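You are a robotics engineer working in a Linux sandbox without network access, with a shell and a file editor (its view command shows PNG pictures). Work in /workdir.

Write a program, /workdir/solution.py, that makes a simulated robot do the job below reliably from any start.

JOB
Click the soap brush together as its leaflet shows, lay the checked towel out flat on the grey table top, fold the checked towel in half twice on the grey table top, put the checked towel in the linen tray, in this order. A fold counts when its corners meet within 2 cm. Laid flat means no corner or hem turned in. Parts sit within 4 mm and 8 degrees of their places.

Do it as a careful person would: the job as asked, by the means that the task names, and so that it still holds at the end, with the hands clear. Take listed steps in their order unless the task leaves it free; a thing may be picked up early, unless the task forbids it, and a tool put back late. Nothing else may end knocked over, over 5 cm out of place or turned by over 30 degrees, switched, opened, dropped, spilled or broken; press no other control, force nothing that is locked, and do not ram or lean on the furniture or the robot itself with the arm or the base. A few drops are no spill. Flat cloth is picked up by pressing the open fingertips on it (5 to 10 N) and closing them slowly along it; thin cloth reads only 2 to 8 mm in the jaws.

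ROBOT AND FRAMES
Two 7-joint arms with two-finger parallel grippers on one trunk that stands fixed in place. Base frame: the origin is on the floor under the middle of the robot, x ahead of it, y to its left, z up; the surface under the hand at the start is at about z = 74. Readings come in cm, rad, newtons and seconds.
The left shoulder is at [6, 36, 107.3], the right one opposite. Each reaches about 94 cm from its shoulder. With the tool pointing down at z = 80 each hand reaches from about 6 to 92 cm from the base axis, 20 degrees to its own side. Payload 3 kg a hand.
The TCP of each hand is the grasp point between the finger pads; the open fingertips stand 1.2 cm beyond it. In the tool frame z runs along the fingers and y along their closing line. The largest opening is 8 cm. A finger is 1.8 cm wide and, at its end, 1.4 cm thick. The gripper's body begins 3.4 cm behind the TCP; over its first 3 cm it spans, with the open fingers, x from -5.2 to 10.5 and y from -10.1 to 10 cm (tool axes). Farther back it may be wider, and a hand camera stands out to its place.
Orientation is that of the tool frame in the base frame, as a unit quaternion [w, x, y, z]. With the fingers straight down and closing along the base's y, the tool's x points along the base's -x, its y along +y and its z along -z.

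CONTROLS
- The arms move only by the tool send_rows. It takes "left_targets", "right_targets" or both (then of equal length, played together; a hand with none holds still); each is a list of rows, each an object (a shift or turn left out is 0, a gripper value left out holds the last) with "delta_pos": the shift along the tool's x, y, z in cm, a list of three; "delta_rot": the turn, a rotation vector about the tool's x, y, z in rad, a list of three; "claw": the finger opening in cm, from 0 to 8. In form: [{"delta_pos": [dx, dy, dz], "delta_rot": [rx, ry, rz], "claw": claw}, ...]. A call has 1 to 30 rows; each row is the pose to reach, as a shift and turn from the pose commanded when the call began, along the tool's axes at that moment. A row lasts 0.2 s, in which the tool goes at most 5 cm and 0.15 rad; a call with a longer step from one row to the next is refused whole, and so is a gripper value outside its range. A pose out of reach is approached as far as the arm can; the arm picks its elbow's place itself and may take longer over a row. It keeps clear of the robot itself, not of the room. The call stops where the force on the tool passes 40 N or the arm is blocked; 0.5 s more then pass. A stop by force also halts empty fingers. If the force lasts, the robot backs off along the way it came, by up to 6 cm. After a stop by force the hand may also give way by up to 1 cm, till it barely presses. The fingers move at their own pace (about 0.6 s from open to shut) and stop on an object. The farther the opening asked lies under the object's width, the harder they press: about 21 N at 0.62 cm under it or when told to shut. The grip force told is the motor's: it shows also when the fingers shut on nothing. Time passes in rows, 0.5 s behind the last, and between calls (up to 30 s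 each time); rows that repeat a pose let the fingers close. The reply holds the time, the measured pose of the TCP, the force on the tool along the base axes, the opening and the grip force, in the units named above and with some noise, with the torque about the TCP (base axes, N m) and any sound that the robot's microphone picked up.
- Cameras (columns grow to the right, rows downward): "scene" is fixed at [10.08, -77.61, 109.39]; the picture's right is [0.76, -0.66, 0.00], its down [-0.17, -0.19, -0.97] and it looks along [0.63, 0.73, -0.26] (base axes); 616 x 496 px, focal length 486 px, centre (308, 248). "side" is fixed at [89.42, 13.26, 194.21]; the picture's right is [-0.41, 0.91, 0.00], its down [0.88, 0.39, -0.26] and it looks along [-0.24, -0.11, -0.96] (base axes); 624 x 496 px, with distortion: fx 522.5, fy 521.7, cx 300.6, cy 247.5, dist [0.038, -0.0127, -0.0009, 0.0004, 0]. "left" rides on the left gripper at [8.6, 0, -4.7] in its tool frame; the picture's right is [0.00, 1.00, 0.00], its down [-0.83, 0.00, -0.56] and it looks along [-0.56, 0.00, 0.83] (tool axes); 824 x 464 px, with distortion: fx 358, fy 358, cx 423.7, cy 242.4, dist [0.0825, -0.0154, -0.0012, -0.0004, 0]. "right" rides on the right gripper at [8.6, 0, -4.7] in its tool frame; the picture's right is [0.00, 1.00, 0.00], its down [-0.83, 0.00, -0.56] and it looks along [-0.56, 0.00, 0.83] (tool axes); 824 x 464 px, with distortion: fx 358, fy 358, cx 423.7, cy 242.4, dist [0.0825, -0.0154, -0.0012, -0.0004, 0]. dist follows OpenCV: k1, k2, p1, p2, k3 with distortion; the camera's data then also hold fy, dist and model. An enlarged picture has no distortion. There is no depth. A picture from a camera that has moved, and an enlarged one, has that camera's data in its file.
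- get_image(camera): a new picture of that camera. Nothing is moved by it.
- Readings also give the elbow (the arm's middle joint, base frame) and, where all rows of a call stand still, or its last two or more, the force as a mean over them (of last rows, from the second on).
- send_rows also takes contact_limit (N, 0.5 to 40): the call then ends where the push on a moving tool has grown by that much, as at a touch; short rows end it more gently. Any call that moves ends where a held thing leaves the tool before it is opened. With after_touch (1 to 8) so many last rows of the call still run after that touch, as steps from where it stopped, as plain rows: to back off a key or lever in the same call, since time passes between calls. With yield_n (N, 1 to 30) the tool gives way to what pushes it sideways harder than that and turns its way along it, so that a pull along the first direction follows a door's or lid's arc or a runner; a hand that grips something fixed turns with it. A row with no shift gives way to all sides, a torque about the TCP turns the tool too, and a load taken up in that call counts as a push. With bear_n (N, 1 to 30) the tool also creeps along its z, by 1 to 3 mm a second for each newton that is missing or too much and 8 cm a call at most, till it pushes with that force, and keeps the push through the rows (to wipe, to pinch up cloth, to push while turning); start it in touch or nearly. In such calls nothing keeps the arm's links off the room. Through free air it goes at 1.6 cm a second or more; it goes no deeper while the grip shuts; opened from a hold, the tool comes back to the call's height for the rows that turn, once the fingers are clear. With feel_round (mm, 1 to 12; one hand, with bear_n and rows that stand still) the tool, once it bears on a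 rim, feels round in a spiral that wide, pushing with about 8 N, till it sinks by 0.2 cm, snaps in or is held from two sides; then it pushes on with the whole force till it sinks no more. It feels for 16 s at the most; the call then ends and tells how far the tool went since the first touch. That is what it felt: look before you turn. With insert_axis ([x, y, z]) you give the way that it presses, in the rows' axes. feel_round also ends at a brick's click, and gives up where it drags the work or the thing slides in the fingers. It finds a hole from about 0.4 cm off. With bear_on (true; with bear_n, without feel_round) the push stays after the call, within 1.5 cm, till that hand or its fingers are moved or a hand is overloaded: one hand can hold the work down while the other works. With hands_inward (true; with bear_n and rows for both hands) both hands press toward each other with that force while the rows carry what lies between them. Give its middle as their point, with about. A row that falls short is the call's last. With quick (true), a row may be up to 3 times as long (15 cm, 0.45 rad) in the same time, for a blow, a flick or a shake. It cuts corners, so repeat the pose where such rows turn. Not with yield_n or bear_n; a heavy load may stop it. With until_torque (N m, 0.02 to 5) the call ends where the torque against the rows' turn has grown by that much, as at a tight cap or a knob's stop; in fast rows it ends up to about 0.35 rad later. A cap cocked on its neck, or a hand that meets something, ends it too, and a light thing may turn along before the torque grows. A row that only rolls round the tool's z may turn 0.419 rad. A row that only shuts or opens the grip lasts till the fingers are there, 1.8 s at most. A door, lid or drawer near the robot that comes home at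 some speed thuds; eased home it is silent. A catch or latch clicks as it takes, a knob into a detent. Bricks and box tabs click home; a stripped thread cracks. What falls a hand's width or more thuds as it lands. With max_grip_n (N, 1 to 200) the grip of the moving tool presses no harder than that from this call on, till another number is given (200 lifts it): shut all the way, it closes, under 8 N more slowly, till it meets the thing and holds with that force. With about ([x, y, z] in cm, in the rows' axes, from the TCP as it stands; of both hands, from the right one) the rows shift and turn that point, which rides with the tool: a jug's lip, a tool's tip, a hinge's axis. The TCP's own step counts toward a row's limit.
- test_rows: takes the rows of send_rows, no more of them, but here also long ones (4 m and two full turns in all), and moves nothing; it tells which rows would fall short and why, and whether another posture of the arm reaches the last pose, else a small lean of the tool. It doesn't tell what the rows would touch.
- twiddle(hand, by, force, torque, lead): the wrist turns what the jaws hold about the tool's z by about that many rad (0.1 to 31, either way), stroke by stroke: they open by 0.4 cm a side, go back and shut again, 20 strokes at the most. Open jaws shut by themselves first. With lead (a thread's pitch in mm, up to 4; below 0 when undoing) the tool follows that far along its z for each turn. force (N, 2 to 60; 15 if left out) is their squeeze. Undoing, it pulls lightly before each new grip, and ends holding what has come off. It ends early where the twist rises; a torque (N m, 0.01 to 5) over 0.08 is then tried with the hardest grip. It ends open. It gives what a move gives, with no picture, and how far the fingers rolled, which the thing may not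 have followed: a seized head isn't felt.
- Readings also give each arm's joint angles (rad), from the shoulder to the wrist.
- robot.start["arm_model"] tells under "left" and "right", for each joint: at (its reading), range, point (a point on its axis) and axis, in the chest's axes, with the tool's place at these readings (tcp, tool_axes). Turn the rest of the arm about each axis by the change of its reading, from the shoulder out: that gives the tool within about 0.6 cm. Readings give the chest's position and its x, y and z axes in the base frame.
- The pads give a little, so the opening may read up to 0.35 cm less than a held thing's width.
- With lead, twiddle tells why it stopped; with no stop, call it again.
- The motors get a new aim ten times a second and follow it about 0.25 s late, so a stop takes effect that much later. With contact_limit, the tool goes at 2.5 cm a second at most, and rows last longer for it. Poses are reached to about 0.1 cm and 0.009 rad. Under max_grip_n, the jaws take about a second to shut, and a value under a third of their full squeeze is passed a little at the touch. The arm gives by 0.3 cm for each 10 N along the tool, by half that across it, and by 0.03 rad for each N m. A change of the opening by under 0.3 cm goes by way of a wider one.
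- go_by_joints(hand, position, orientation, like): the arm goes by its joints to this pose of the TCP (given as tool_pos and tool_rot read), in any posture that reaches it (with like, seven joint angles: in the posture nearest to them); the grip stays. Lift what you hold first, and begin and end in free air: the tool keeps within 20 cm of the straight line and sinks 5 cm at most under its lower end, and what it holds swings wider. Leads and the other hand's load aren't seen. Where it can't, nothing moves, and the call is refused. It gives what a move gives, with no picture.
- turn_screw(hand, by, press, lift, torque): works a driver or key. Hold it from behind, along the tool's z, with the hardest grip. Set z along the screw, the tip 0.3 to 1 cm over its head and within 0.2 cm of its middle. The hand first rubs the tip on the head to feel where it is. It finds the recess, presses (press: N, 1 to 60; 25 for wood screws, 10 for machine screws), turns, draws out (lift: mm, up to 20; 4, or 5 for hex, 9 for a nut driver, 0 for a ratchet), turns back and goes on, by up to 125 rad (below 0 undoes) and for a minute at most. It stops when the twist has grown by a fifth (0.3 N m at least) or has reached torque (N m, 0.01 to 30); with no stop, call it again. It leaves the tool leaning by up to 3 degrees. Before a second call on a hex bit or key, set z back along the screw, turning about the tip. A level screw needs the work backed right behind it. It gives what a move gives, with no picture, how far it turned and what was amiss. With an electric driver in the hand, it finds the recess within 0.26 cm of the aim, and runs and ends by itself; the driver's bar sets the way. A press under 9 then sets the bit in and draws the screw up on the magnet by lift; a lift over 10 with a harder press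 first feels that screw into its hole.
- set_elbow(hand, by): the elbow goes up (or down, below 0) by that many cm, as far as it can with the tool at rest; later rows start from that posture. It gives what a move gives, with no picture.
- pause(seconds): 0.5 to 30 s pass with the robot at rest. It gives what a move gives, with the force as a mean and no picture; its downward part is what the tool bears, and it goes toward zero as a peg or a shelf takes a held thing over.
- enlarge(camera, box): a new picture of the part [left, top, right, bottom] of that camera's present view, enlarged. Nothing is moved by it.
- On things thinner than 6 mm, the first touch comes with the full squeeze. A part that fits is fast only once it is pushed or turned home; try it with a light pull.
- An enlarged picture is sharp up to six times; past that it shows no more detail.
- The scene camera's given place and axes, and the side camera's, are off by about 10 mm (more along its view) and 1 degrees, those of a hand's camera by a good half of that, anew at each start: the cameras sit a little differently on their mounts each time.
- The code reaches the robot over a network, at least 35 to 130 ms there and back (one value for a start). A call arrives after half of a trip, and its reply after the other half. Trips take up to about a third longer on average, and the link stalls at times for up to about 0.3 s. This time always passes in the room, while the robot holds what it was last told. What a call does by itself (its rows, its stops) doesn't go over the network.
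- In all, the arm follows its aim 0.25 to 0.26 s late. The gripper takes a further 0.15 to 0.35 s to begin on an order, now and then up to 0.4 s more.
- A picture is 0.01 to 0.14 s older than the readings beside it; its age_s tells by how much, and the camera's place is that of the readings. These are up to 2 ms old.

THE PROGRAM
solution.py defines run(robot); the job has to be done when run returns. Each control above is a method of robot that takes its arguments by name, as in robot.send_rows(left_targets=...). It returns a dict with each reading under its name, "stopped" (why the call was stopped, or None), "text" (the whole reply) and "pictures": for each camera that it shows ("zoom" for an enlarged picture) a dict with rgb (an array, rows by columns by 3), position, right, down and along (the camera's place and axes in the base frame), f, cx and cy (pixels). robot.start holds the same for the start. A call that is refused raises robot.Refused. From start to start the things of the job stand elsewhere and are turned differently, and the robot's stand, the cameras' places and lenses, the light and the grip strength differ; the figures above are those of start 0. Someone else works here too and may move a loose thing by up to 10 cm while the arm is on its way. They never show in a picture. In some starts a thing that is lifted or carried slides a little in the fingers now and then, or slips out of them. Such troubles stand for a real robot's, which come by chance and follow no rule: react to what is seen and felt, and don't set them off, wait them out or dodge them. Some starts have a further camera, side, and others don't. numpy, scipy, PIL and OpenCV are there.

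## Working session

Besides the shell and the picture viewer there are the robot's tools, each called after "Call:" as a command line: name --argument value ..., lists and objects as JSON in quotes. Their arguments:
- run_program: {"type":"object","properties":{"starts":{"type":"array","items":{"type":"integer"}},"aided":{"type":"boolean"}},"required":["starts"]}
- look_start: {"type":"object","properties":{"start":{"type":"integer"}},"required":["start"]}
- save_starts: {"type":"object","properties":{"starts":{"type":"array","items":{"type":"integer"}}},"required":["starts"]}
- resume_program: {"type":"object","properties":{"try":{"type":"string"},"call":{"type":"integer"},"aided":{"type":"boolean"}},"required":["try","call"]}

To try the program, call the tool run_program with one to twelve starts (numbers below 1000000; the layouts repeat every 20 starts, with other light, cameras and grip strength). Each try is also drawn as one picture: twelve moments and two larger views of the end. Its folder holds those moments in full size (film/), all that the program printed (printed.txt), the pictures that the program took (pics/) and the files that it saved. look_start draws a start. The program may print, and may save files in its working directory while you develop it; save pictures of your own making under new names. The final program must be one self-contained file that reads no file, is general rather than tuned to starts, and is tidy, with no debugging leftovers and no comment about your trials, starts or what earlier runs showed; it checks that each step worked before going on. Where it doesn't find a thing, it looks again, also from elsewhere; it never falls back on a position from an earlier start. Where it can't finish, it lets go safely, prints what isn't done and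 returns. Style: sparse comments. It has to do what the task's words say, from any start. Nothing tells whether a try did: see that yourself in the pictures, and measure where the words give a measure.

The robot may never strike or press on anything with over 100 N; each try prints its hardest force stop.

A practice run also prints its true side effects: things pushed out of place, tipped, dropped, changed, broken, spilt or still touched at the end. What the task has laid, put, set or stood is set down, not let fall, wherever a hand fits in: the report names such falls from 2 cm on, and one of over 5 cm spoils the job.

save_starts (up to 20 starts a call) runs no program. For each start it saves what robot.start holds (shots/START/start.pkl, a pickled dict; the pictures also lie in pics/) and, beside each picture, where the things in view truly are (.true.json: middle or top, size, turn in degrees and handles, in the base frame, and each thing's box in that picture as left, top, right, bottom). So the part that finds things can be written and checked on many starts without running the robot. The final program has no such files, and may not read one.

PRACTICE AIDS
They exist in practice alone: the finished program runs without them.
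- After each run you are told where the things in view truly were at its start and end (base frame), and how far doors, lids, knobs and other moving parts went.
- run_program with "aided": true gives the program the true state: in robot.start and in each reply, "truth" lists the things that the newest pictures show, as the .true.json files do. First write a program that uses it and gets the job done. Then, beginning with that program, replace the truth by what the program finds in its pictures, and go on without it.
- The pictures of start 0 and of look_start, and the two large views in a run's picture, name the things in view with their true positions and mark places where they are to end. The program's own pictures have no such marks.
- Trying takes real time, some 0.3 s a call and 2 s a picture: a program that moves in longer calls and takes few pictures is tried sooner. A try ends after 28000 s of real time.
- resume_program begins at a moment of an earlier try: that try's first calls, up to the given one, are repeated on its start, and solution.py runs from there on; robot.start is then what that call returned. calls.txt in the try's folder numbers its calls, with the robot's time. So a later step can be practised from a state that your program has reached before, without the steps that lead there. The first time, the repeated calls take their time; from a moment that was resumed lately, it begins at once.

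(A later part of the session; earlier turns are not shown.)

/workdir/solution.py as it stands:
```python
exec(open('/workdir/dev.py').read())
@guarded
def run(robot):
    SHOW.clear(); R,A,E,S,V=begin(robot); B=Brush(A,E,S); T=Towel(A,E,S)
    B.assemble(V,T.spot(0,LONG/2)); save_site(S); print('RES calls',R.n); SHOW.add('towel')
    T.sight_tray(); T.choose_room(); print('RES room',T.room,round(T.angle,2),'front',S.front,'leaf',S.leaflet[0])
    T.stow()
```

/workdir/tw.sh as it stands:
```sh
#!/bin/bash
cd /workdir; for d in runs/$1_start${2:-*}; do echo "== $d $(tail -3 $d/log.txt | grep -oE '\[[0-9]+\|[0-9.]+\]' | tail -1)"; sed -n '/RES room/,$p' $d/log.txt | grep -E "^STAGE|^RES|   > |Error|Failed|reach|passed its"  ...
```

Call:
run_program --starts '[20,25,26,27,30,31]' --aided true

```text
start 20: the program ran to its end; ended at 631 s after 309 calls; force stops 0; side effects: palm leaflet is still touched; check towel is still touched; picture: runs/032_start20/film.png
truly, at the start (base frame, cm): brush dish middle [67.5, 29.7, 75.0], turned 58.0 degrees; bristle head middle [55.7, 48.4, 76.1], turned 150.0 degrees; brush seal middle [65.6, 45.6, 74.9], turned -81.0 degrees; soap chamber middle [46.5, 46.3, 76.2], turned 35.0 degrees; push top middle [47.4, 16.8, 74.9], turned 119.0 degrees; checked towel middle [63.9, 3.9, 75.8], its own corners [[53.0, 9.6, 74.1], [64.1, 10.3, 74.2], [66.4, 9.8, 74.1], [68.1, -10.3, 74.1]], 23% lying open; grey table top top [72.7, 5.2, 74.0], turned -90.0 degrees; linen tray top [72.1, -29.3, 74.6], turned -92.0 degrees; ring rest middle [65.6, 45.6, 74.3], turned -81.0 degrees; linen tray middle [72.1, -29.3, 75.4], turned -92.0 degrees; soap brush leaflet middle [89.8, 25.8, 87.3], turned -86.0 degrees
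truly, at the end (base frame, cm): brush dish middle [56.8, 47.7, 75.0], turned 51.0 degrees; bristle head middle [56.9, 47.8, 76.9], turned 148.0 degrees; brush seal middle [56.9, 47.8, 77.9], turned -78.0 degrees; soap chamber middle [56.9, 47.8, 80.4], turned 31.0 degrees; push top middle [56.9, 47.8, 82.9], turned 115.0 degrees; checked towel middle [63.2, 9.2, 74.2], its own corners [[79.2, 32.2, 75.2], [47.5, 30.3, 75.3], [47.9, -14.5, 75.3], [75.0, -10.2, 74.1]], 96% lying open; grey table top top [72.7, 5.2, 74.0], turned -90.0 degrees; linen tray top [72.1, -29.3, 74.6], turned -92.0 degrees; soap brush leaflet middle [90.9, 26.2, 87.3], turned -88.0 degrees; linen tray middle [72.1, -29.3, 75.4], turned -92.0 degrees; ring rest middle [65.6, 45.7, 74.3], turned -82.0 degrees; dish drainer leaflet middle [88.4, 27.2, 54.3], turned -90.0 degrees

start 25: the program ran to its end; ended at 566 s after 270 calls; force stops 1, the hardest at 40 N; side effects: check towel is still touched; picture: runs/032_start25/film.png
truly, at the start (base frame, cm): brush dish middle [61.5, 17.6, 75.0], turned 159.0 degrees; bristle head middle [50.2, 21.5, 76.1], turned 52.0 degrees; brush seal middle [67.0, 28.6, 74.9], turned -81.0 degrees; soap chamber middle [55.0, 32.7, 76.2], turned 15.0 degrees; push top middle [47.0, 30.4, 74.9], turned 92.0 degrees; checked towel middle [62.7, -11.6, 75.9], its own corners [[57.5, -0.4, 74.1], [66.8, -5.6, 74.1], [69.7, -9.0, 75.5], [54.4, -26.5, 74.1]], 26% lying open; grey table top top [67.7, -9.8, 74.0], turned -90.0 degrees; linen tray top [59.5, -42.8, 74.6], turned -85.0 degrees; ring rest middle [67.0, 28.6, 74.3], turned -81.0 degrees; linen tray middle [59.5, -42.8, 75.4], turned -85.0 degrees; soap brush leaflet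 middle [85.6, 11.1, 87.3], turned -86.0 degrees
truly, at the end (base frame, cm): brush dish middle [55.9, 33.2, 75.0], turned 163.0 degrees; bristle head middle [56.0, 33.2, 76.9], turned 50.0 degrees; brush seal middle [56.0, 33.2, 77.9], turned -102.0 degrees; soap chamber middle [56.0, 33.2, 80.4], turned 12.0 degrees; push top middle [56.0, 33.2, 82.9], turned 93.0 degrees; checked towel middle [54.2, -4.3, 74.3], its own corners [[39.4, 17.0, 74.0], [70.7, 18.0, 74.4], [69.6, -28.3, 74.4], [39.8, -27.7, 74.1]], 93% lying open; grey table top top [67.7, -9.8, 74.0], turned -90.0 degrees; linen tray top [59.5, -42.8, 74.6], turned -85.0 degrees; linen tray middle [59.5, -42.8, 75.4], turned -85.0 degrees; ring rest middle [67.0, 28.7, 74.3], turned -80.0 degrees; soap brush leaflet middle [86.5, 11.4, 87.3], turned -88.0 degrees
truly, parts that move: door lever turns from 0 (shut) to 40 (open) degrees: -0 at the start, -0 to -0 on the way, -0 at the end

start 26: the program ran to its end; ended at 790 s after 372 calls; force stops 1, the hardest at 44 N; side effects: check towel is still touched; picture: runs/032_start26/film.png
truly, at the start (base frame, cm): brush dish middle [84.9, 29.7, 75.0], turned -11.0 degrees; bristle head middle [71.8, 30.5, 76.1], turned 73.0 degrees; brush seal middle [79.2, 40.6, 74.9], turned -115.0 degrees; soap chamber middle [58.2, 37.7, 76.2], turned -156.0 degrees; push top middle [58.7, 20.5, 74.9], turned 173.0 degrees; checked towel middle [70.1, -0.8, 75.8], its own corners [[67.8, 10.9, 74.1], [75.4, 3.3, 74.2], [78.1, 2.9, 74.1], [57.5, -7.1, 74.1]], 23% lying open; grey table top top [82.7, 0.2, 74.0], turned -90.0 degrees; linen tray top [83.0, -31.9, 74.6], turned -93.0 degrees; ring rest middle [79.2, 40.6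, 74.3], turned -115.0 degrees; linen tray middle [83.0, -31.9, 75.4], turned -93.0 degrees
truly, at the end (base frame, cm): brush dish middle [70.4, 43.4, 75.0], turned -4.0 degrees; bristle head middle [70.4, 43.4, 76.9], turned 69.0 degrees; brush seal middle [70.5, 43.4, 77.9], turned -107.0 degrees; soap chamber middle [70.4, 43.4, 80.4], turned -155.0 degrees; push top middle [70.4, 43.4, 82.9], turned 173.0 degrees; checked towel middle [78.1, 6.6, 74.7], its own corners [[61.0, -14.7, 74.7], [83.0, -10.8, 75.7], [81.9, 26.0, 76.3], [70.6, 30.8, 76.0]], 65% lying open; grey table top top [82.7, 0.2, 74.0], turned -90.0 degrees; linen tray top [83.0, -31.9, 74.6], turned -93.0 degrees; ring rest middle [79.2, 40.6, 74.3], turned -115.0 degrees; soap brush leaflet middle [102.5, 24.2, 87.3], turned -89.0 degrees; linen tray middle [83.0, -31.9, 75.4], turned -93.0 degrees

start 27: the program ran to its end; ended at 913 s after 412 calls; force stops 2, the hardest at 40 N; side effects: check towel is still touched; picture: runs/032_start27/film.png
truly, at the start (base frame, cm): brush dish middle [74.1, 18.9, 75.0], turned -115.0 degrees; bristle head middle [67.2, 31.6, 76.1], turned 54.0 degrees; brush seal middle [69.2, 41.2, 74.9], turned -70.0 degrees; soap chamber middle [56.0, 25.5, 76.2], turned 154.0 degrees; push top middle [46.1, 40.2, 74.9], turned -130.0 degrees; checked towel middle [67.2, -0.8, 75.9], its own corners [[64.6, 11.1, 74.1], [71.6, 3.0, 74.2], [73.4, 2.3, 74.1], [58.5, -7.0, 74.1]], 21% lying open; grey table top top [72.7, 0.2, 74.0], turned -90.0 degrees; linen tray top [62.2, -29.9, 74.6], turned -85.0 degrees; linen tray middle [62.2, -29.9, 75.4], turned -85.0 degrees; ring rest middle [69.2, 41.2, 74.3], turned -70.0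 degrees; soap brush leaflet middle [93.4, 20.2, 87.3], turned -90.0 degrees
truly, at the end (base frame, cm): brush dish middle [59.4, 43.1, 75.0], turned -120.0 degrees; bristle head middle [59.4, 43.2, 76.9], turned 52.0 degrees; brush seal middle [59.4, 43.2, 77.9], turned -82.0 degrees; soap chamber middle [59.4, 43.2, 80.4], turned 153.0 degrees; push top middle [59.4, 43.2, 82.9], turned -131.0 degrees; checked towel middle [64.3, 8.5, 74.5], its own corners [[79.0, -11.0, 74.0], [56.5, -6.6, 74.1], [51.2, 30.4, 74.1], [78.7, 30.3, 74.1]], 82% lying open; grey table top top [72.7, 0.2, 74.0], turned -90.0 degrees; linen tray top [62.2, -29.9, 74.6], turned -85.0 degrees; ring rest middle [69.1, 41.2, 74.3], turned -70.0 degrees; soap brush leaflet middle [93.4, 20.2, 87.3], turned -90.0 degrees; linen tray middle [62.2, -29.9, 75.4], turned -85.0 degrees; dish drainer leaflet middle [88.4, 22.2, 54.3], turned -90.0 degrees

start 30: the program ran to its end; ended at 669 s after 344 calls; force stops 2, the hardest at 40 N; side effects: palm leaflet is still touched; check towel is still touched; picture: runs/032_start30/film.png
truly, at the start (base frame, cm): brush dish middle [52.5, 22.1, 75.0], turned -77.0 degrees; bristle head middle [60.2, 7.0, 76.1], turned -24.0 degrees; brush seal middle [62.1, 33.2, 74.9], turned -78.0 degrees; soap chamber middle [38.2, 12.2, 76.2], turned 28.0 degrees; push top middle [34.7, 24.3, 74.9], turned 58.0 degrees; checked towel middle [55.9, -7.8, 76.0], its own corners [[52.2, 2.9, 74.1], [59.6, -4.5, 74.2], [62.4, -5.7, 74.1], [44.7, -15.4, 74.5]], 21% lying open; grey table top top [62.7, -9.8, 74.0], turned -90.0 degrees; linen tray top [53.2, -42.1, 74.6], turned -87.0 degrees; soap brush leaflet middle [79.9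, 11.9, 87.3], turned -88.0 degrees; ring rest middle [62.1, 33.2, 74.3], turned -78.0 degrees; linen tray middle [53.2, -42.1, 75.4], turned -87.0 degrees
truly, at the end (base frame, cm): brush dish middle [50.8, 32.9, 75.0], turned -83.0 degrees; bristle head middle [50.8, 33.1, 76.9], turned -68.0 degrees; brush seal middle [50.8, 33.1, 77.9], turned -77.0 degrees; soap chamber middle [50.8, 33.1, 80.4], turned 28.0 degrees; push top middle [50.8, 33.1, 82.9], turned 57.0 degrees; checked towel middle [54.9, -5.4, 74.7], its own corners [[46.3, 14.3, 74.1], [63.4, 18.7, 74.1], [71.5, -26.1, 74.1], [42.0, -26.0, 74.1]], 74% lying open; grey table top top [62.7, -9.8, 74.0], turned -90.0 degrees; linen tray top [53.2, -42.1, 74.6], turned -87.0 degrees; ring rest middle [62.1, 33.1, 74.3], turned -78.0 degrees; soap brush leaflet middle [80.6, 12.1, 87.3], turned -89.0 degrees; linen tray middle [53.2, -42.1, 75.4], turned -87.0 degrees
truly, parts that move: door lever turns from 0 (shut) to 40 (open) degrees: -0 at the start, -0 to -0 on the way, -0 at the end

start 31: the program ran to its end; ended at 786 s after 376 calls; force stops 1, the hardest at 40 N; side effects: check towel is still touched; picture: runs/032_start31/film.png
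truly, at the start (base frame, cm): brush dish middle [62.4, 49.7, 75.0], turned 35.0 degrees; bristle head middle [50.2, 36.5, 76.1], turned -31.0 degrees; brush seal middle [81.9, 43.8, 74.9], turned -75.0 degrees; soap chamber middle [62.7, 23.9, 76.2], turned -55.0 degrees; push top middle [58.0, 32.3, 74.9], turned 65.0 degrees; checked towel middle [64.7, 3.2, 75.9], its own corners [[60.0, 14.9, 74.1], [68.7, 8.9, 74.1], [71.5, 7.3, 74.1], [55.9, -5.2, 74.1]], 22% lying open; grey table top top [77.7, 5.2, 74.0], turned -90.0 degrees; linen tray top [72.5, -24.1, 74.6], turned -93.0 degrees; ring rest middle [81.9, 43.8, 74.3], turned -75.0 degrees; linen tray middle [72.5, -24.1, 75.4], turned -93.0 degrees; soap brush leaflet middle [96.1, 14.8, 87.3], turned -89.0 degrees
truly, at the end (base frame, cm): brush dish middle [65.2, 48.6, 75.0], turned 37.0 degrees; bristle head middle [65.3, 48.5, 76.9], turned -32.0 degrees; brush seal middle [65.2, 48.5, 77.9], turned -75.0 degrees; soap chamber middle [65.3, 48.5, 80.4], turned -56.0 degrees; push top middle [65.3, 48.5, 82.9], turned 65.0 degrees; checked towel middle [74.3, 13.2, 74.6], its own corners [[54.9, 1.2, 74.3], [79.7, -7.8, 74.1], [62.9, 27.4, 74.1], [77.5, 40.6, 75.7]], 54% lying open; grey table top top [77.7, 5.2, 74.0], turned -90.0 degrees; linen tray top [72.5, -24.1, 74.6], turned -93.0 degrees; ring rest middle [82.0, 43.8, 74.3], turned -76.0 degrees; linen tray middle [72.5, -24.1, 75.4], turned -93.0 degrees; soap brush leaflet middle [96.2, 14.8, 87.3], turned -89.0 degrees; dish drainer leaflet middle [93.4, 27.2, 54.3], turned -90.0 degrees
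```

```bash
cd /workdir && ./tw.sh 032
```

```text
== runs/032_start20 
RES room [61. 8.75] 0.02 front 42.0 leaf [79.85 24.95];
 S -1 @115 mid[ 4.1 -4.7] L[23.5 22.5] W[18.6 17.4] rag 4.0 bl 5.3 | open 0.23 d01 11.1 d23 20.2 d03 25.0 d12 2.4 d02 13.4 d13 21.0;hems [];p r 0.24/20.9;hang 58.6 tail 0.19;p l 0.26/21.2;span 55.21;tip (array([-3.38, 1.59]), (0.0));p r 0.23/20.6;span 40.92;
 S -1 @150 mid[ 0.1 -0.1] L[46.8 49.8] W[33.2 33.3] rag 3.1 bl 3.5 | open 0.98 d01 33.4 d23 33.3 d03 47.1 d12 46.5 d02 56.6 d13 58.4;hems [((0.6), 1), ((0.4), -1)];p l 0.21/20.7 r 0.3/20.7;span 39.01;
 S 0 @164 mid[-0.8 1.3] L[47.6 47.1] W[32.8 33.1] rag 0.7 bl 1.0 | open 0.98 d01 32.4 d23 33.3 d03 47.0 d12 46.7 d02 56.3 d13 58.2;p l 0.26/13.6 r 0.22/21.2;
 S 1 @174 mid[-1.5 0. ] L[47.7 47.8] W[16.8 16.9] rag 0.5 bl 0.5 | open 0.5 d01 0.8 d23 0.6 d03 47.2 d12 47.7 d02 46.9 d13 48.0;p r 0.48/21.2;
 S 2 @184 mid[-2.9 -3.2] L[24.1 24.3] W[16.9 17. ] rag 0.3 bl 0.5 | open 0.26 d01 0.8 d23 1.5 d03 0.8 d12 0.7 d02 1.1 d13 1.5;p r 0.9/21.1;
 S -1 @195 mid[ 13.2 -38.4] L[20.7 20.8] W[16.6 17.6] rag 1.2 bl 1.4 | open 0.23 d01 2.1 d23 0.7 d03 2.2 d12 0.8 d02 1.6 d13 0.7;hems [];p r 0.7/13.8;hang 24.85 tail 0.49;p r 0.21/20.7;hang 40.9 tail 0.97;p r 0.5/13.0;hang 54.55 tail 0.13;p l 0.27/21.5;span 52.18;tip (array([-6.46, 4.11]), (0.1));p r 0.0/8.0;LOST the pinch came up empty;
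 S -1 @254 mid[-8.4 -6.2] L[40. 39.3] W[20.3 20.8] rag 8.2 bl 10.6 | open 0.36 d01 27.7 d23 7.1 d03 14.4 d12 38.8 d02 13.0 d13 35.7;hems [];p r 0.3/20.6;hang 51.4 tail 0.16;p l 0.26/20.9;span 56.06;tip (array([-5.27, 1.78]), (0.5));p r 0.25/21.0;span 40.82;
 S -1 @289 mid[ 1.6 -0.7] L[46.9 47.1] W[32.8 32.7] rag 1.1 bl 1.6 | open 0.96 d01 32.4 d23 31.5 d03 44.7 d12 46.0 d02 57.8 d13 53.0;hems [((1.2), -1)];p l 0.26/20.9 r 0.02/9.3;LOST the pinch came up empty;
 S -1 @298 mid[ 0.9 -0.9] L[44.6 46.7] W[32.1 32.1] rag 1.1 bl 1.4 | open 0.94 d01 31.6 d23 29.8 d03 44.5 d12 43.1 d02 55.8 d13 51.0;hems [((1.4), 1), ((1.9), -1)];p l 0.16/21.2 r 0.23/20.7;span 37.67; raise Failed("the towel does not come to lie as it should");<run_path>.Failed: the towel does not come to lie as it should;
== runs/032_start25 
RES room [56.35 -4. ] 0.02 front 37.35 leaf [75.64 10.41];
 S -1 @110 mid[ 7.9 -9.9] L[26.4 25.5] W[19.4 19.6] rag 5.8 bl 6.4 | open 0.26 d01 10.7 d23 23.3 d03 26.3 d12 4.7 d02 15.0 d13 24.3;hems [];p r 0.21/27.6;hang 59.35 tail 0.54;p l 0.39/27.7;span 55.33;tip (array([-3.59, 1.94]), (0.1));p r 0.2/28.4;span 40.39;142 smooth_out<lay passed its limit;
 S -1 @145 mid[-0.2 -1.9] L[45.1 44.2] W[30.4 32.8] rag 2.5 bl 2.7 | open 0.89 d01 26.0 d23 33.0 d03 41.0 d12 44.4 d02 48.1 d13 55.1;hems [((1.8), 1), ((1.2), -1)];p l 0.2/27.9 r 0.24/28.5;span 36.22;
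 S -1 @159 mid[-3.4 1.9] L[44.1 44.6] W[29.8 31.7] rag 1.6 bl 0.3 | open 0.88 d01 29.5 d23 31.8 d03 46.1 d12 43.5 d02 54.4 d13 54.1;hems [((1.4), 1)];p l 0.26/27.5 r 0.22/28.1;span 36.95;
 S -1 @173 mid[ 1.2 -0.1] L[46.3 47.1] W[31.6 33.1] rag 2.2 bl 1.5 | open 0.92 d01 30.0 d23 33.3 d03 47.2 d12 43.6 d02 56.3 d13 54.2;hems [((1.1), 1), ((1.4), 1), ((0.4), -1)];p l 0.18/27.9 r 0.22/28.2;span 38.13;
 S -1 @187 mid[-1.8 -1.1] L[47.4 47. ] W[29.4 31.1] rag 2.1 bl 2.4 | open 0.87 d01 28.8 d23 31.4 d03 46.8 d12 43.6 d02 56.2 d13 52.3;hems [((1.5), 1), ((0.5), -1)];p l 0.17/28.3 r 0.25/28.1;span 38.42;
 S -1 @201 mid[-1.6 -0. ] L[50.1 47.6] W[31.7 31.8] rag 3.1 bl 3.3 | open 0.92 d01 31.4 d23 32.1 d03 46.5 d12 46.6 d02 57.1 d13 55.6;hems [((0.9), 1), ((0.5), -1)];p r 0.24/27.4;hang 57.25 tail 0.61;p l 1.13/26.1;span 55.93;tip (array([-3.56, 0.41]), (0.1));p r 0.2/27.6;span 41.63;
 S -1 @236 mid[0.6 1.2] L[47.2 47.8] W[32.5 33.2] rag 2.2 bl 1.0 | open 0.98 d01 33.2 d23 33.3 d03 47.3 d12 46.5 d02 56.8 d13 58.2;hems [((0.3), -1)];p l 0.0/22.1 r 0.25/27.8;LOST the pinch came up empty;
 S -1 @245 mid[0. 0.8] L[45.6 47.5] W[32.1 32. ] rag 2.3 bl 1.2 | open 0.95 d01 32.2 d23 32.0 d03 43.9 d12 46.8 d02 54.9 d13 56.2;hems [((0.7), 1), ((1.7), -1)];p l 0.27/27.9 r 0.21/27.9;span 39.23;
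 S -1 @259 mid[ 1.3 -0.6] L[49.9 48.4] W[31. 32.6] rag 3.4 bl 3.7 | open 0.94 d01 30.6 d23 32.9 d03 46.1 d12 47.0 d02 56.9 d13 55.7;hems [((0.7), -1)];p l 0.22/27.4 r 0.23/28.0;span 37.26; raise Failed("the towel does not come to lie as it should");<run_path>.Failed: the towel does not come to lie as it should;
== runs/032_start26 
RES room [71.9 6.25] 0.02 front 51.9 leaf [92.77 24.02];
 S -1 @111 mid[-2.1 -7.6] L[22.5 22. ] W[18.2 17.5] rag 3.0 bl 3.8 | open 0.23 d01 10.7 d23 22.9 d03 20.7 d12 2.7 d02 13.0 d13 20.7;hems [];p r 0.25/43.9;hang 55.9 tail 0.55;p l 0.33/16.9;span 53.48;tip (array([-3.3 , 3.55]), (0.1));p r 0.01/4.8;LOST the pinch came up empty;
 S -1 @145 mid[-7.5 -5.3] L[37.2 36.2] W[21.5 24.6] rag 8.1 bl 12.0 | open 0.41 d01 8.7 d23 32.2 d03 42.4 d12 19.4 d02 18.6 d13 35.8;hems [];p r 0.29/44.1;hang 57.7 tail 0.89;pBARE l 0.28/44.7;span 55.45;tip (array([-5.42, 0.01]), (0.1));p r 0.23/43.9;span 39.79;175 smooth_out<lay out of reach;177 smooth_out<lay out of reach;
 S -1 @183 mid[ 8.4 -7.8] L[53.4 55.3] W[25.9 26.7] rag 13.0 bl 19.6 | open 0.48 d01 27.7 d23 32.2 d03 45.2 d12 31.7 d02 55.1 d13 19.0;hems [];p r 0.18/43.1;hang 49.45 tail 0.45;p l 0.4/44.0;span 51.12;tip (array([-7.37, -2.32]), (0.2));p r 0.12/44.3;LOST the pinch came up empty;210 let_go<stow passed its limit;
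 S -1 @217 mid[-9.9 4.1] L[46.9 47.8] W[18.2 16.6] rag 8.1 bl 10.4 | open 0.31 d01 18.1 d23 20.4 d03 32.8 d12 28.9 d02 13.6 d13 43.1;hems [((1.3), -1)];p l 0.69/5.3 r 0.36/44.0;span 45.13;
 S -1 @234 mid[-7. 1.7] L[50.9 52.5] W[21.4 21.4] rag 8.4 bl 11.2 | open 0.47 d01 17.7 d23 23.6 d03 45.4 d12 42.2 d02 29.5 d13 51.0;hems [((0.9), -1)];p l 0.39/12.2 r 0.23/43.9;span 44.94;
 S -1 @251 mid[-4.3 2.3] L[50.7 53. ] W[27.5 27.3] rag 10.2 bl 14.1 | open 0.55 d01 19.8 d23 32.0 d03 45.8 d12 40.1 d02 23.9 d13 50.6;hems [];254 pinch<unravel out of reach;255 pinch<unravel out of reach;p r 0.29/43.8;hang 50.65 tail 0.17;p l 0.29/43.6;span 45.52;tip (array([-18.04, 29.39]), (0.7));LOST no third corner shows;
 S -1 @277 mid[-13.2 -4.6] L[41.8 40.7] W[19.6 18.5] rag 9.3 bl 13.9 | open 0.32 d01 26.0 d23 4.1 d03 35.5 d12 20.4 d02 39.4 d13 17.9;hems [];p r 0.69/24.9;hang 39.1 tail 0.77;p r 0.26/43.9;hang 52.75 tail 0.23;p l 0.29/44.6;span 47.56;tip (array([-8.78, -4.05]), (0.8));p r 0.21/43.7;span 39.8;318 smooth_out<lay out of reach;320 smooth_out<lay out of reach;
 S -1 @326 mid[ 6.9 -6.7] L[49.1 51.9] W[27.4 25.3] rag 12.8 bl 18.0 | open 0.56 d01 28.3 d23 16.1 d03 41.7 d12 38.3 d02 52.1 d13 22.6;hems [];p r 0.29/43.9;hang 54.25 tail 0.46;p l 0.42/43.6;span 51.04;tip (array([-3.76, 3.56]), (0.4));p r 0.25/12.1;span 38.21;356 smooth_out<lay out of reach;358 smooth_out<lay out of reach;
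 S -1 @361 mid[ 3.3 -0.5] L[45. 43.8] W[28.7 27.4] rag 6.7 bl 7.7 | open 0.72 d01 18.3 d23 14.9 d03 45.5 d12 40.7 d02 47.2 d13 44.9;hems [((2.1), 1)];p l 0.92/39.2 r 0.41/15.1;span 37.24;370 smooth_out<lay out of reach;372 smooth_out<lay out of reach; raise Failed("the towel does not come to lie as it should");<run_path>.Failed: the towel does not come to lie as it should;
== runs/032_start27 
RES room [62.25 8.25] 0.02 front 42.25 leaf [83.46 20.34];
 S -1 @118 mid[ 5.4 -9.8] L[23.6 22.3] W[15.3 16.4] rag 2.9 bl 2.3 | open 0.21 d01 10.7 d23 17.6 d03 19.1 d12 1.9 d02 12.4 d13 16.5;hems [];p r 0.5/28.1;hang 42.85 tail 0.15;p r 0.0/23.2;LOST the pinch came up empty;
 S -1 @139 mid[-3.9 -7.6] L[33.8 32.7] W[15.3 15.6] rag 4.1 bl 5.6 | open 0.27 d01 13.3 d23 21.1 d03 19.5 d12 9.8 d02 3.6 d13 28.5;hems [];p r 1.06/37.5;hang 39.85 tail 0.11;p r 0.31/40.5;hang 46.6 tail 0.27;p r 0.26/16.9;hang 51.55 tail 0.34;pBARE l 0.37/41.1;span 49.35;tip (array([-6.29, 5.53]), (0.1));p r 0.0/4.1;LOST the pinch came up empty;
 S -1 @196 mid[-4.5 -4.3] L[41.4 41.6] W[18.3 18.3] rag 7.1 bl 7.5 | open 0.33 d01 13.4 d23 30.6 d03 43.6 d12 11.5 d02 15.0 d13 31.7;hems [];p r 0.39/40.7;hang 52.6 tail 0.84;p l 0.37/40.7;span 48.42;tip (array([-4.54, 4.25]), (0.3));p r 0.0/1.2;LOST the pinch came up empty;
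 S -1 @227 mid[-6.8 -4.3] L[38. 38.4] W[23.1 22.3] rag 8.1 bl 11.6 | open 0.37 d01 11.2 d23 29.0 d03 40.7 d12 16.6 d02 16.9 d13 31.8;hems [];p r 0.27/41.0;hang 48.4 tail 0.42;p r 0.79/39.5;hang 45.55 tail 0.81;p r 0.33/40.8;hang 50.8 tail 0.85;p l 0.0/17.3;LOST the pinch came up empty;
 S -1 @268 mid[ -1.7 -11. ] L[40.5 38.5] W[13.8 14.7] rag 4.2 bl 5.4 | open 0.3 d01 6.4 d23 12.3 d03 36.1 d12 27.1 d02 23.9 d13 38.9;hems [];p r 0.81/38.8;hang 47.65 tail 0.85;p r 0.66/16.5;hang 47.35 tail 0.24;p r 0.41/12.4;hang 47.2 tail 0.73;p l 0.33/40.5;span 47.1;tip (array([-2.26, 1.45]), (0.2));p r 0.0/30.7;LOST the pinch came up empty;
 S -1 @324 mid[-7.8 -8.1] L[36.5 36.8] W[24. 25.1] rag 7.1 bl 10.0 | open 0.41 d01 26.3 d23 6.4 d03 22.0 d12 33.7 d02 17.2 d13 33.3;hems [];p r 0.23/41.2;hang 44.95 tail 0.48;p r 0.37/12.6;hang 52.15 tail 0.62;348 pinch<unravel passed its limit;pBARE l 0.38/11.6;span 52.74;tip (array([-5.35, 0.8 ]), (0.3));p r 0.18/40.9;span 39.89;367 smooth_out<lay passed its limit;
 S -1 @373 mid[ 2.3 -3.6] L[43. 44.4] W[27.9 31.1] rag 1.3 bl 1.2 | open 0.8 d01 30.0 d23 22.0 d03 46.1 d12 42.1 d02 49.9 d13 52.0;hems [((1.3), 1), ((2.5), -1)];p l 0.33/13.3 r 0.23/23.5;span 34.64;
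 S -1 @387 mid[ 3.1 -0.7] L[47.4 44.7] W[28.7 28.9] rag 3.6 bl 5.4 | open 0.8 d01 29.4 d23 24.1 d03 43.9 d12 41.2 d02 50.4 d13 50.0;hems [((1.6), 1), ((2.5), -1)];p l 0.27/41.3 r 0.2/40.9;span 34.56;
 S -1 @401 mid[ 2. -0.7] L[47.3 44.6] W[30.9 30.8] rag 5.4 bl 7.3 | open 0.83 d01 24.7 d23 25.6 d03 44.3 d12 36.9 d02 51.7 d13 43.1;hems [((1.6), 1), ((2.0), -1), ((2.8), 1)];p l 0.26/41.1 r 0.22/41.0;span 34.39; raise Failed("the towel does not come to lie as it should");<run_path>.Failed: the towel does not come to lie as it should;
== runs/032_start30 
RES room [51.25 -4. ] 0.02 front 32.25 leaf [70.05 11.35];
 S -1 @111 mid[ 4.8 -4.9] L[22. 21.] W[19.8 18.5] rag 5.7 bl 4.9 | open 0.21 d01 10.5 d23 20.2 d03 19.8 d12 3.0 d02 13.3 d13 18.5;hems [];p r 0.35/39.9;hang 47.05 tail 1.02;126 pinch<unravel passed its limit;pBARE r 0.23/40.1;hang 57.1 tail 0.09;p l 0.26/39.7;span 55.98;tip (array([-5.63, -0.29]), (0.2));p r 0.23/18.0;span 40.6;
 S -1 @163 mid[-0.8 -3.1] L[46.7 46. ] W[30.8 31. ] rag 15.4 bl 25.9 | open 0.5 d01 31.8 d23 29.1 d03 28.2 d12 46.3 d02 55.1 d13 21.2;hems [];p r 0.22/40.0;169 trail<unravel out of reach;171 trail<unravel out of reach;hang 47.5 tail 0.2;174 unravel<spread out of reach;p r 0.4/39.9;180 trail<unravel out of reach;182 trail<unravel out of reach;hang 44.65 tail 1.36;185 unravel<spread out of reach;186 pinch<unravel out of reach;187 pinch<unravel out of reach;LOST the hand did not get down to the towel;192 stand_over<find out of reach;
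 S -1 @194 mid[ 1.2 13.1] L[26.7 26.4] W[12.8 12.9] rag 3.6 bl 5.3 | open 0.2 d01 15.6 d23 13.8 d03 6.0 d12 12.3 d02 8.1 d13 21.0;hems [];p r 0.48/39.4;200 trail<unravel out of reach;202 trail<unravel out of reach;hang 40.6 tail 1.67;205 unravel<spread out of reach;pBARE r 0.0/27.3;LOST the pinch came up empty;215 stand_over<find out of reach;
 S -1 @217 mid[ 1. 14.4] L[22.3 22.7] W[17. 14.9] rag 2.4 bl 3.2 | open 0.21 d01 3.3 d23 13.1 d03 10.7 d12 4.4 d02 2.5 d13 10.9;hems [];218 pinch<unravel out of reach;219 pinch<unravel out of reach;LOST the hand did not get down to the towel;224 stand_over<find out of reach;
 S -1 @226 mid[ 1. 14.4] L[22.4 22.8] W[17. 14.9] rag 2.4 bl 3.3 | open 0.21 d01 3.3 d23 13.1 d03 10.7 d12 4.4 d02 2.5 d13 10.9;hems [];227 pinch<unravel out of reach;228 pinch<unravel out of reach;LOST the hand did not get down to the towel;233 stand_over<find out of reach;
 S -1 @235 mid[ 1. 14.5] L[22.4 22.7] W[17. 14.9] rag 2.5 bl 3.3 | open 0.21 d01 3.3 d23 13.1 d03 10.7 d12 4.4 d02 2.5 d13 10.9;hems [];p r 0.69/21.4;241 trail<unravel out of reach;243 trail<unravel out of reach;hang 46.0 tail 0.67;246 unravel<spread out of reach;247 pinch<unravel out of reach;248 pinch<unravel out of reach;LOST the hand did not get down to the towel;
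 S -1 @252 mid[-0.9 11. ] L[23.8 24.5] W[17.3 15.2] rag 4.2 bl 5.6 | open 0.21 d01 4.4 d23 9.7 d03 7.7 d12 2.8 d02 2.2 d13 11.7;hems [];p r 0.75/13.7;258 trail<unravel out of reach;260 trail<unravel out of reach;hang 40.0 tail 0.33;263 unravel<spread out of reach;267 pinch<unravel passed its limit;pBARE r 0.01/29.6;LOST the pinch came up empty;
 S -1 @272 mid[-0.2 11.9] L[21.4 21. ] W[16. 14.8] rag 2.9 bl 3.3 | open 0.2 d01 4.0 d23 5.4 d03 8.2 d12 8.5 d02 5.3 d13 12.2;hems [];p r 0.68/24.5;278 trail<unravel out of reach;280 trail<unravel out of reach;hang 42.55 tail 0.53;283 unravel<spread out of reach;p r 0.75/22.5;289 trail<unravel out of reach;LOST out of reach;
 S -1 @296 mid[-1.5 -9.8] L[18.2 18.3] W[15.3 15.1] rag 4.0 bl 5.1 | open 0.15 d01 3.0 d23 10.5 d03 5.4 d12 6.0 d02 5.7 d13 7.8;hems [];p r 0.39/39.8;hang 30.55 tail 0.41;p r 0.26/39.6;hang 51.1 tail 0.3;p l 0.38/14.0;span 48.74;tip (array([-4.17, -0.52]), (0.9));p r 0.19/22.8;span 38.12; raise Failed("the towel does not come to lie as it should");<run_path>.Failed: the towel does not come to lie as it should;
== runs/032_start31 
RES room [66.1 14.25] 0.0 front 47.1 leaf [86.23 14.45];
 S -1 @110 mid[ -0.7 -12. ] L[24.4 22.8] W[17.4 16.9] rag 3.1 bl 4.3 | open 0.22 d01 10.6 d23 20.0 d03 20.5 d12 3.2 d02 13.8 d13 19.0;hems [];p r 0.36/31.6;hang 45.7 tail 0.44;p r 0.32/32.2;hang 50.2 tail 0.26;p l 0.28/7.1;span 53.95;tip (array([-4.74, 4.7 ]), (0.6));p r 0.0/4.2;LOST the pinch came up empty;
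 S -1 @158 mid[-4.8 0.7] L[49.7 52.8] W[24.6 25.3] rag 10.4 bl 15.5 | open 0.54 d01 27.4 d23 32.5 d03 39.3 d12 39.5 d02 13.1 d13 52.8;hems [];p r 0.29/32.0;hang 43.3 tail 0.74;p r 0.34/31.6;hang 46.6 tail 0.43;LOST no room for the hand;
 S -1 @184 mid[ 0.3 -4.5] L[35.9 34.5] W[18.9 16.2] rag 6.9 bl 7.3 | open 0.28 d01 6.8 d23 10.4 d03 28.5 d12 31.0 d02 24.3 d13 35.3;hems [];p r 0.31/31.8;hang 48.55 tail 0.29;LOST no room for the hand;
 S -1 @199 mid[-0.9 -4.4] L[35.7 35.9] W[21.2 21.7] rag 6.9 bl 8.9 | open 0.33 d01 14.4 d23 25.1 d03 25.2 d12 16.6 d02 3.7 d13 38.6;hems [];p r 0.31/31.6;hang 43.3 tail 0.55;LOST no room for the hand;
 S -1 @214 mid[ 1.6 -4.2] L[39.3 38.7] W[15.4 14.4] rag 4.7 bl 5.9 | open 0.29 d01 22.8 d23 16.4 d03 21.3 d12 11.8 d02 34.5 d13 8.6;hems [];p r 0.38/32.5;hang 40.15 tail 0.58;LOST no room for the hand;
 S -1 @229 mid[-2. -2.2] L[36.6 36.2] W[18.1 17.4] rag 6.0 bl 8.7 | open 0.26 d01 19.2 d23 14.1 d03 18.3 d12 10.4 d02 29.0 d13 8.7;hems [];p r 0.27/31.9;hang 51.85 tail 0.55;p l 0.5/31.9;span 47.12;tip (array([-10.72, 1.63]), (0.8));p r 0.21/32.1;span 32.39;261 smooth_out<lay out of reach;
 S -1 @264 mid[ 2.6 -1.7] L[40.9 42.4] W[30.3 28.7] rag 7.7 bl 9.2 | open 0.61 d01 16.9 d23 18.5 d03 26.9 d12 31.3 d02 28.2 d13 38.7;hems [];p r 0.38/11.1;hang 45.4 tail 0.35;p r 0.27/32.2;hang 50.95 tail 0.32;p l 0.3/29.5;span 46.73;tip (array([-7.19, -0.14]), (0.9));p r 0.21/32.0;span 35.92;308 smooth_out<lay out of reach;
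 S -1 @314 mid[10. -3.5] L[45.8 48. ] W[25.2 24.8] rag 12.1 bl 16.3 | open 0.42 d01 26.5 d23 10.5 d03 29.8 d12 34.0 d02 40.3 d13 26.7;hems [];p r 0.24/31.6;hang 48.25 tail 0.15;p r 0.39/31.9;hang 38.2 tail 0.55;339 pinch<unravel out of reach;340 pinch<unravel out of reach;341 pinch<unravel passed its limit;p r 2.85/0.1;hang 40.75 tail 0.85;p l 1.04/30.4;span 42.91;span 43.44;359 smooth_out<lay out of reach;
 S -1 @365 mid[12.5 0.4] L[43.8 44.8] W[30.8 29.6] rag 13.1 bl 17.7 | open 0.53 d01 30.6 d23 13.5 d03 42.4 d12 38.8 d02 29.0 d13 49.2;hems [((1.4), 1)];p l 0.3/32.5 r 0.22/32.4;span 41.84;376 smooth_out<lay out of reach; raise Failed("the towel does not come to lie as it should");<run_path>.Failed: the towel does not come to lie as it should;
```

```bash
cd /workdir && wc -l src/*.py dev.py solution.py && cat src/a_base.py
```

```text
  200 src/a_base.py
  228 src/b_cam.py
   55 src/c_site.py
  164 src/d_find.py
  102 src/e_cloth.py
  308 src/f_brush.py
  336 src/g_towel.py
  188 dev.py
    7 solution.py
 1588 total
import contextlib
import functools
import itertools
import math

import cv2
import numpy as np
from scipy import ndimage, optimize
from scipy.spatial.transform import Rotation

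HANDS = ("left", "right")
OTHER = {"left": "right", "right": "left"}
SIDE = {"left": 1.0, "right": -1.0}
DOWN = np.diag([-1.0, 1.0, -1.0])
UP = np.array([0.0, 0.0, 1.0])
TABLE = 74.0
TIP = 1.2
ARM_LENGTH, WRIST_OFFSET, WRIST_BACK = 71.9, 8.8, 20.7
WRIST_PLAY = 2.7
CAMERA, CAMERA_AXIS = np.array([8.6, 0.0, -4.7]), np.array([-0.563, 0.0, 0.826])


class Failed(Exception):
    """A step could not be done."""


class Lost(Exception):
    """A thing is not where it was seen, or not held as planned; the step can be tried again."""


def unit(v):
    v = np.asarray(v, float)
    return v / np.maximum(np.linalg.norm(v, axis=-1, keepdims=True), 1e-9)


def dist(a, b):
    return float(np.linalg.norm(np.asarray(a, float) - np.asarray(b, float)))


def at(xy, z):
    return np.array([xy[0], xy[1], z], float)


def heading(angle):
    return np.array([math.cos(angle), math.sin(angle)])


def bearing(v):
    return math.atan2(v[1], v[0])


def left_of(v):
    return np.array([-v[1], v[0]])


def frame(angle):
    """Columns: the direction at this bearing and the one to its left."""
    return np.column_stack([heading(angle), left_of(heading(angle))])


def lattice(xs, ys, zs):
    return np.array(list(itertools.product(xs, ys, zs)), float)


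def circle(radius, z, count=48):
    return np.array([at(radius * heading(a), z) for a in np.arange(count) * 2 * math.pi / count])


def resampled(path, run, steps):
    return np.column_stack([np.interp(steps, run, c) for c in path.T])


def lengths_along(path):
    return np.concatenate([[0], np.cumsum(np.linalg.norm(np.diff(path, axis=0), axis=1))])


def wrap(angle, period=2 * math.pi):
    return (angle + period / 2) % period - period / 2


def turn(vector):
    return Rotation.from_rotvec(np.asarray(vector, float)).as_matrix()


def rotvec(matrix):
    return Rotation.from_matrix(matrix).as_rotvec()


def down(yaw=0.0, pitch=0.0):
    """Fingers down, turned by yaw; a positive pitch swings the tips ahead."""
    return turn([0, 0, yaw]) @ turn([0, -pitch, 0]) @ DOWN


class Arms:
    """Moves both hands to poses given in the base frame."""

    def __init__(self, robot):
        self.robot = robot
        self.last = robot.start
        self.heard = ""
        chest = np.array(robot.start["chest position"], float)
        self.shoulder = {h: chest + robot.start["arm_model"][h]["point"][0] for h in HANDS}

    def pos(self, hand):
        return np.array(self.last[hand + "_tool_pos"], float)

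    def rot(self, hand):
        w, x, y, z = self.last[hand + "_tool_rot"]
        return Rotation.from_quat([x, y, z, w]).as_matrix()

    def pose(self, hand):
        return self.pos(hand), self.rot(hand)

    def width(self, hand):
        return float(self.last[hand + "_gripper_width"])

    def force(self, hand):
        return np.array(self.last.get(hand + "_mean force", self.last[hand + "_contact_force"]), float)

    def slack(self, hand, position, rotation):
        """How far the arm is from being stretched at this pose."""
        arm = np.asarray(position, float) - WRIST_BACK * rotation[:, 2] - self.shoulder[hand]
        along = arm @ rotation[:, 2]
        return ARM_LENGTH - math.hypot(along, math.sqrt(arm @ arm - along ** 2) - WRIST_OFFSET)

    def leaned(self, hand, position, rotation, spare=2.0):
        """The pose with the tool leaned outward just enough to reach it."""
        axis = unit(np.cross(np.asarray(position, float) - self.shoulder[hand], UP))
        for lean in np.arange(0, 1.1, 0.03):
            tilted = turn(lean * axis) @ rotation
            if self.slack(hand, position, tilted) > spare:
                break
        return np.asarray(position, float), tilted

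    def wrist(self, hand, position, yaw):
        """How far the last joint is from the middle of its range when the tool is turned to this yaw."""
        return wrap(yaw - bearing(position[:2] - self.shoulder[hand][:2]) + SIDE[hand] * math.pi / 4)

    def way(self, hand, start, end):
        """The poses from one to another, turning the way round that the wrist allows."""
        ends = []
        for position, rotation in (start, end):
            tilt = unit(np.cross(-UP, rotation[:, 2])) * math.acos(np.clip(-rotation[2, 2], -1, 1))
            yaw = bearing(-(turn(-tilt) @ rotation)[:, 0])
            ends.append(np.array([*position, *tilt, self.wrist(hand, position, yaw) - self.wrist(hand, position, 0)]))

        def pose(share):
            v = ends[0] + share * (ends[1] - ends[0])
            return v[:3], turn(v[3:6]) @ down(v[6])

        return pose

    def send(self, rows, **options):
        """Plays rows of (position, rotation, opening or None); returns why they stopped, if they did."""
        count = max(len(r) for r in rows.values())
        for first in range(0, count, 30):
            targets = {}
            for hand, poses in rows.items():
                p0, r0 = self.pose(hand) if first == 0 else poses[first - 1][:2]
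                if dist(p0, self.pos(hand)) > 1.0:
                    return "out of reach"
                targets[hand + "_targets"] = out = []
                for p, r, claw in poses[first:first + 30]:
                    out.append({"delta_pos": (r0.T @ (p - p0)).tolist(), "delta_rot": rotvec(r0.T @ r).tolist()})
                    if claw is not None:
                        out[-1]["claw"] = float(np.clip(claw, 0, 8))
            self.last = self.robot.send_rows(**targets, **options)
            self.heard += str(self.last.get("heard", ""))
            if self.last["stopped"]:
                return self.last["stopped"]
        return None

    def move(self, *legs, speed=22.0, spin=0.7, claw=None, hold=0, **options):
        """Each leg maps hands to a position or to (position, rotation); the legs run one after another."""
        hands = [h for h in HANDS if any(h in leg for leg in legs)]
        now = {h: self.pose(h) for h in hands}
        rows = {h: [] for h in hands}
        for leg in legs:
            goal = dict(now)
            for h, g in leg.items():
                goal[h] = (np.asarray(g[0], float), g[1]) if isinstance(g, tuple) else (np.asarray(g, float), now[h][1])
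            ways = {h: self.way(h, now[h], goal[h]) for h in hands}
            seconds = 0.01
            for way in ways.values():
                for (p0, r0), (p1, r1) in itertools.pairwise(map(way, np.linspace(0, 1, 7))):
                    seconds = max(seconds, 6 * dist(p0, p1) / speed, 6 * np.linalg.norm(rotvec(r0.T @ r1)) / spin)
            steps = math.ceil(seconds / 0.2)
            for h in hands:
                rows[h] += [(*ways[h](k / steps), (claw or {}).get(h)) for k in range(1, steps + 1)]
            now = goal
        return self.send({h: r + [r[-1]] * hold for h, r in rows.items()}, **options)

    def go(self, hand, *stops, claw=None, **options):
        return self.move(*({hand: s} for s in stops), claw={hand: claw}, **options)

    def grip(self, hands, *openings, **options):
        return self.send({h: [(*self.pose(h), w) for w in openings] for h in hands}, **options)

    def wait(self, seconds):
        self.last = self.robot.pause(seconds=seconds)
```

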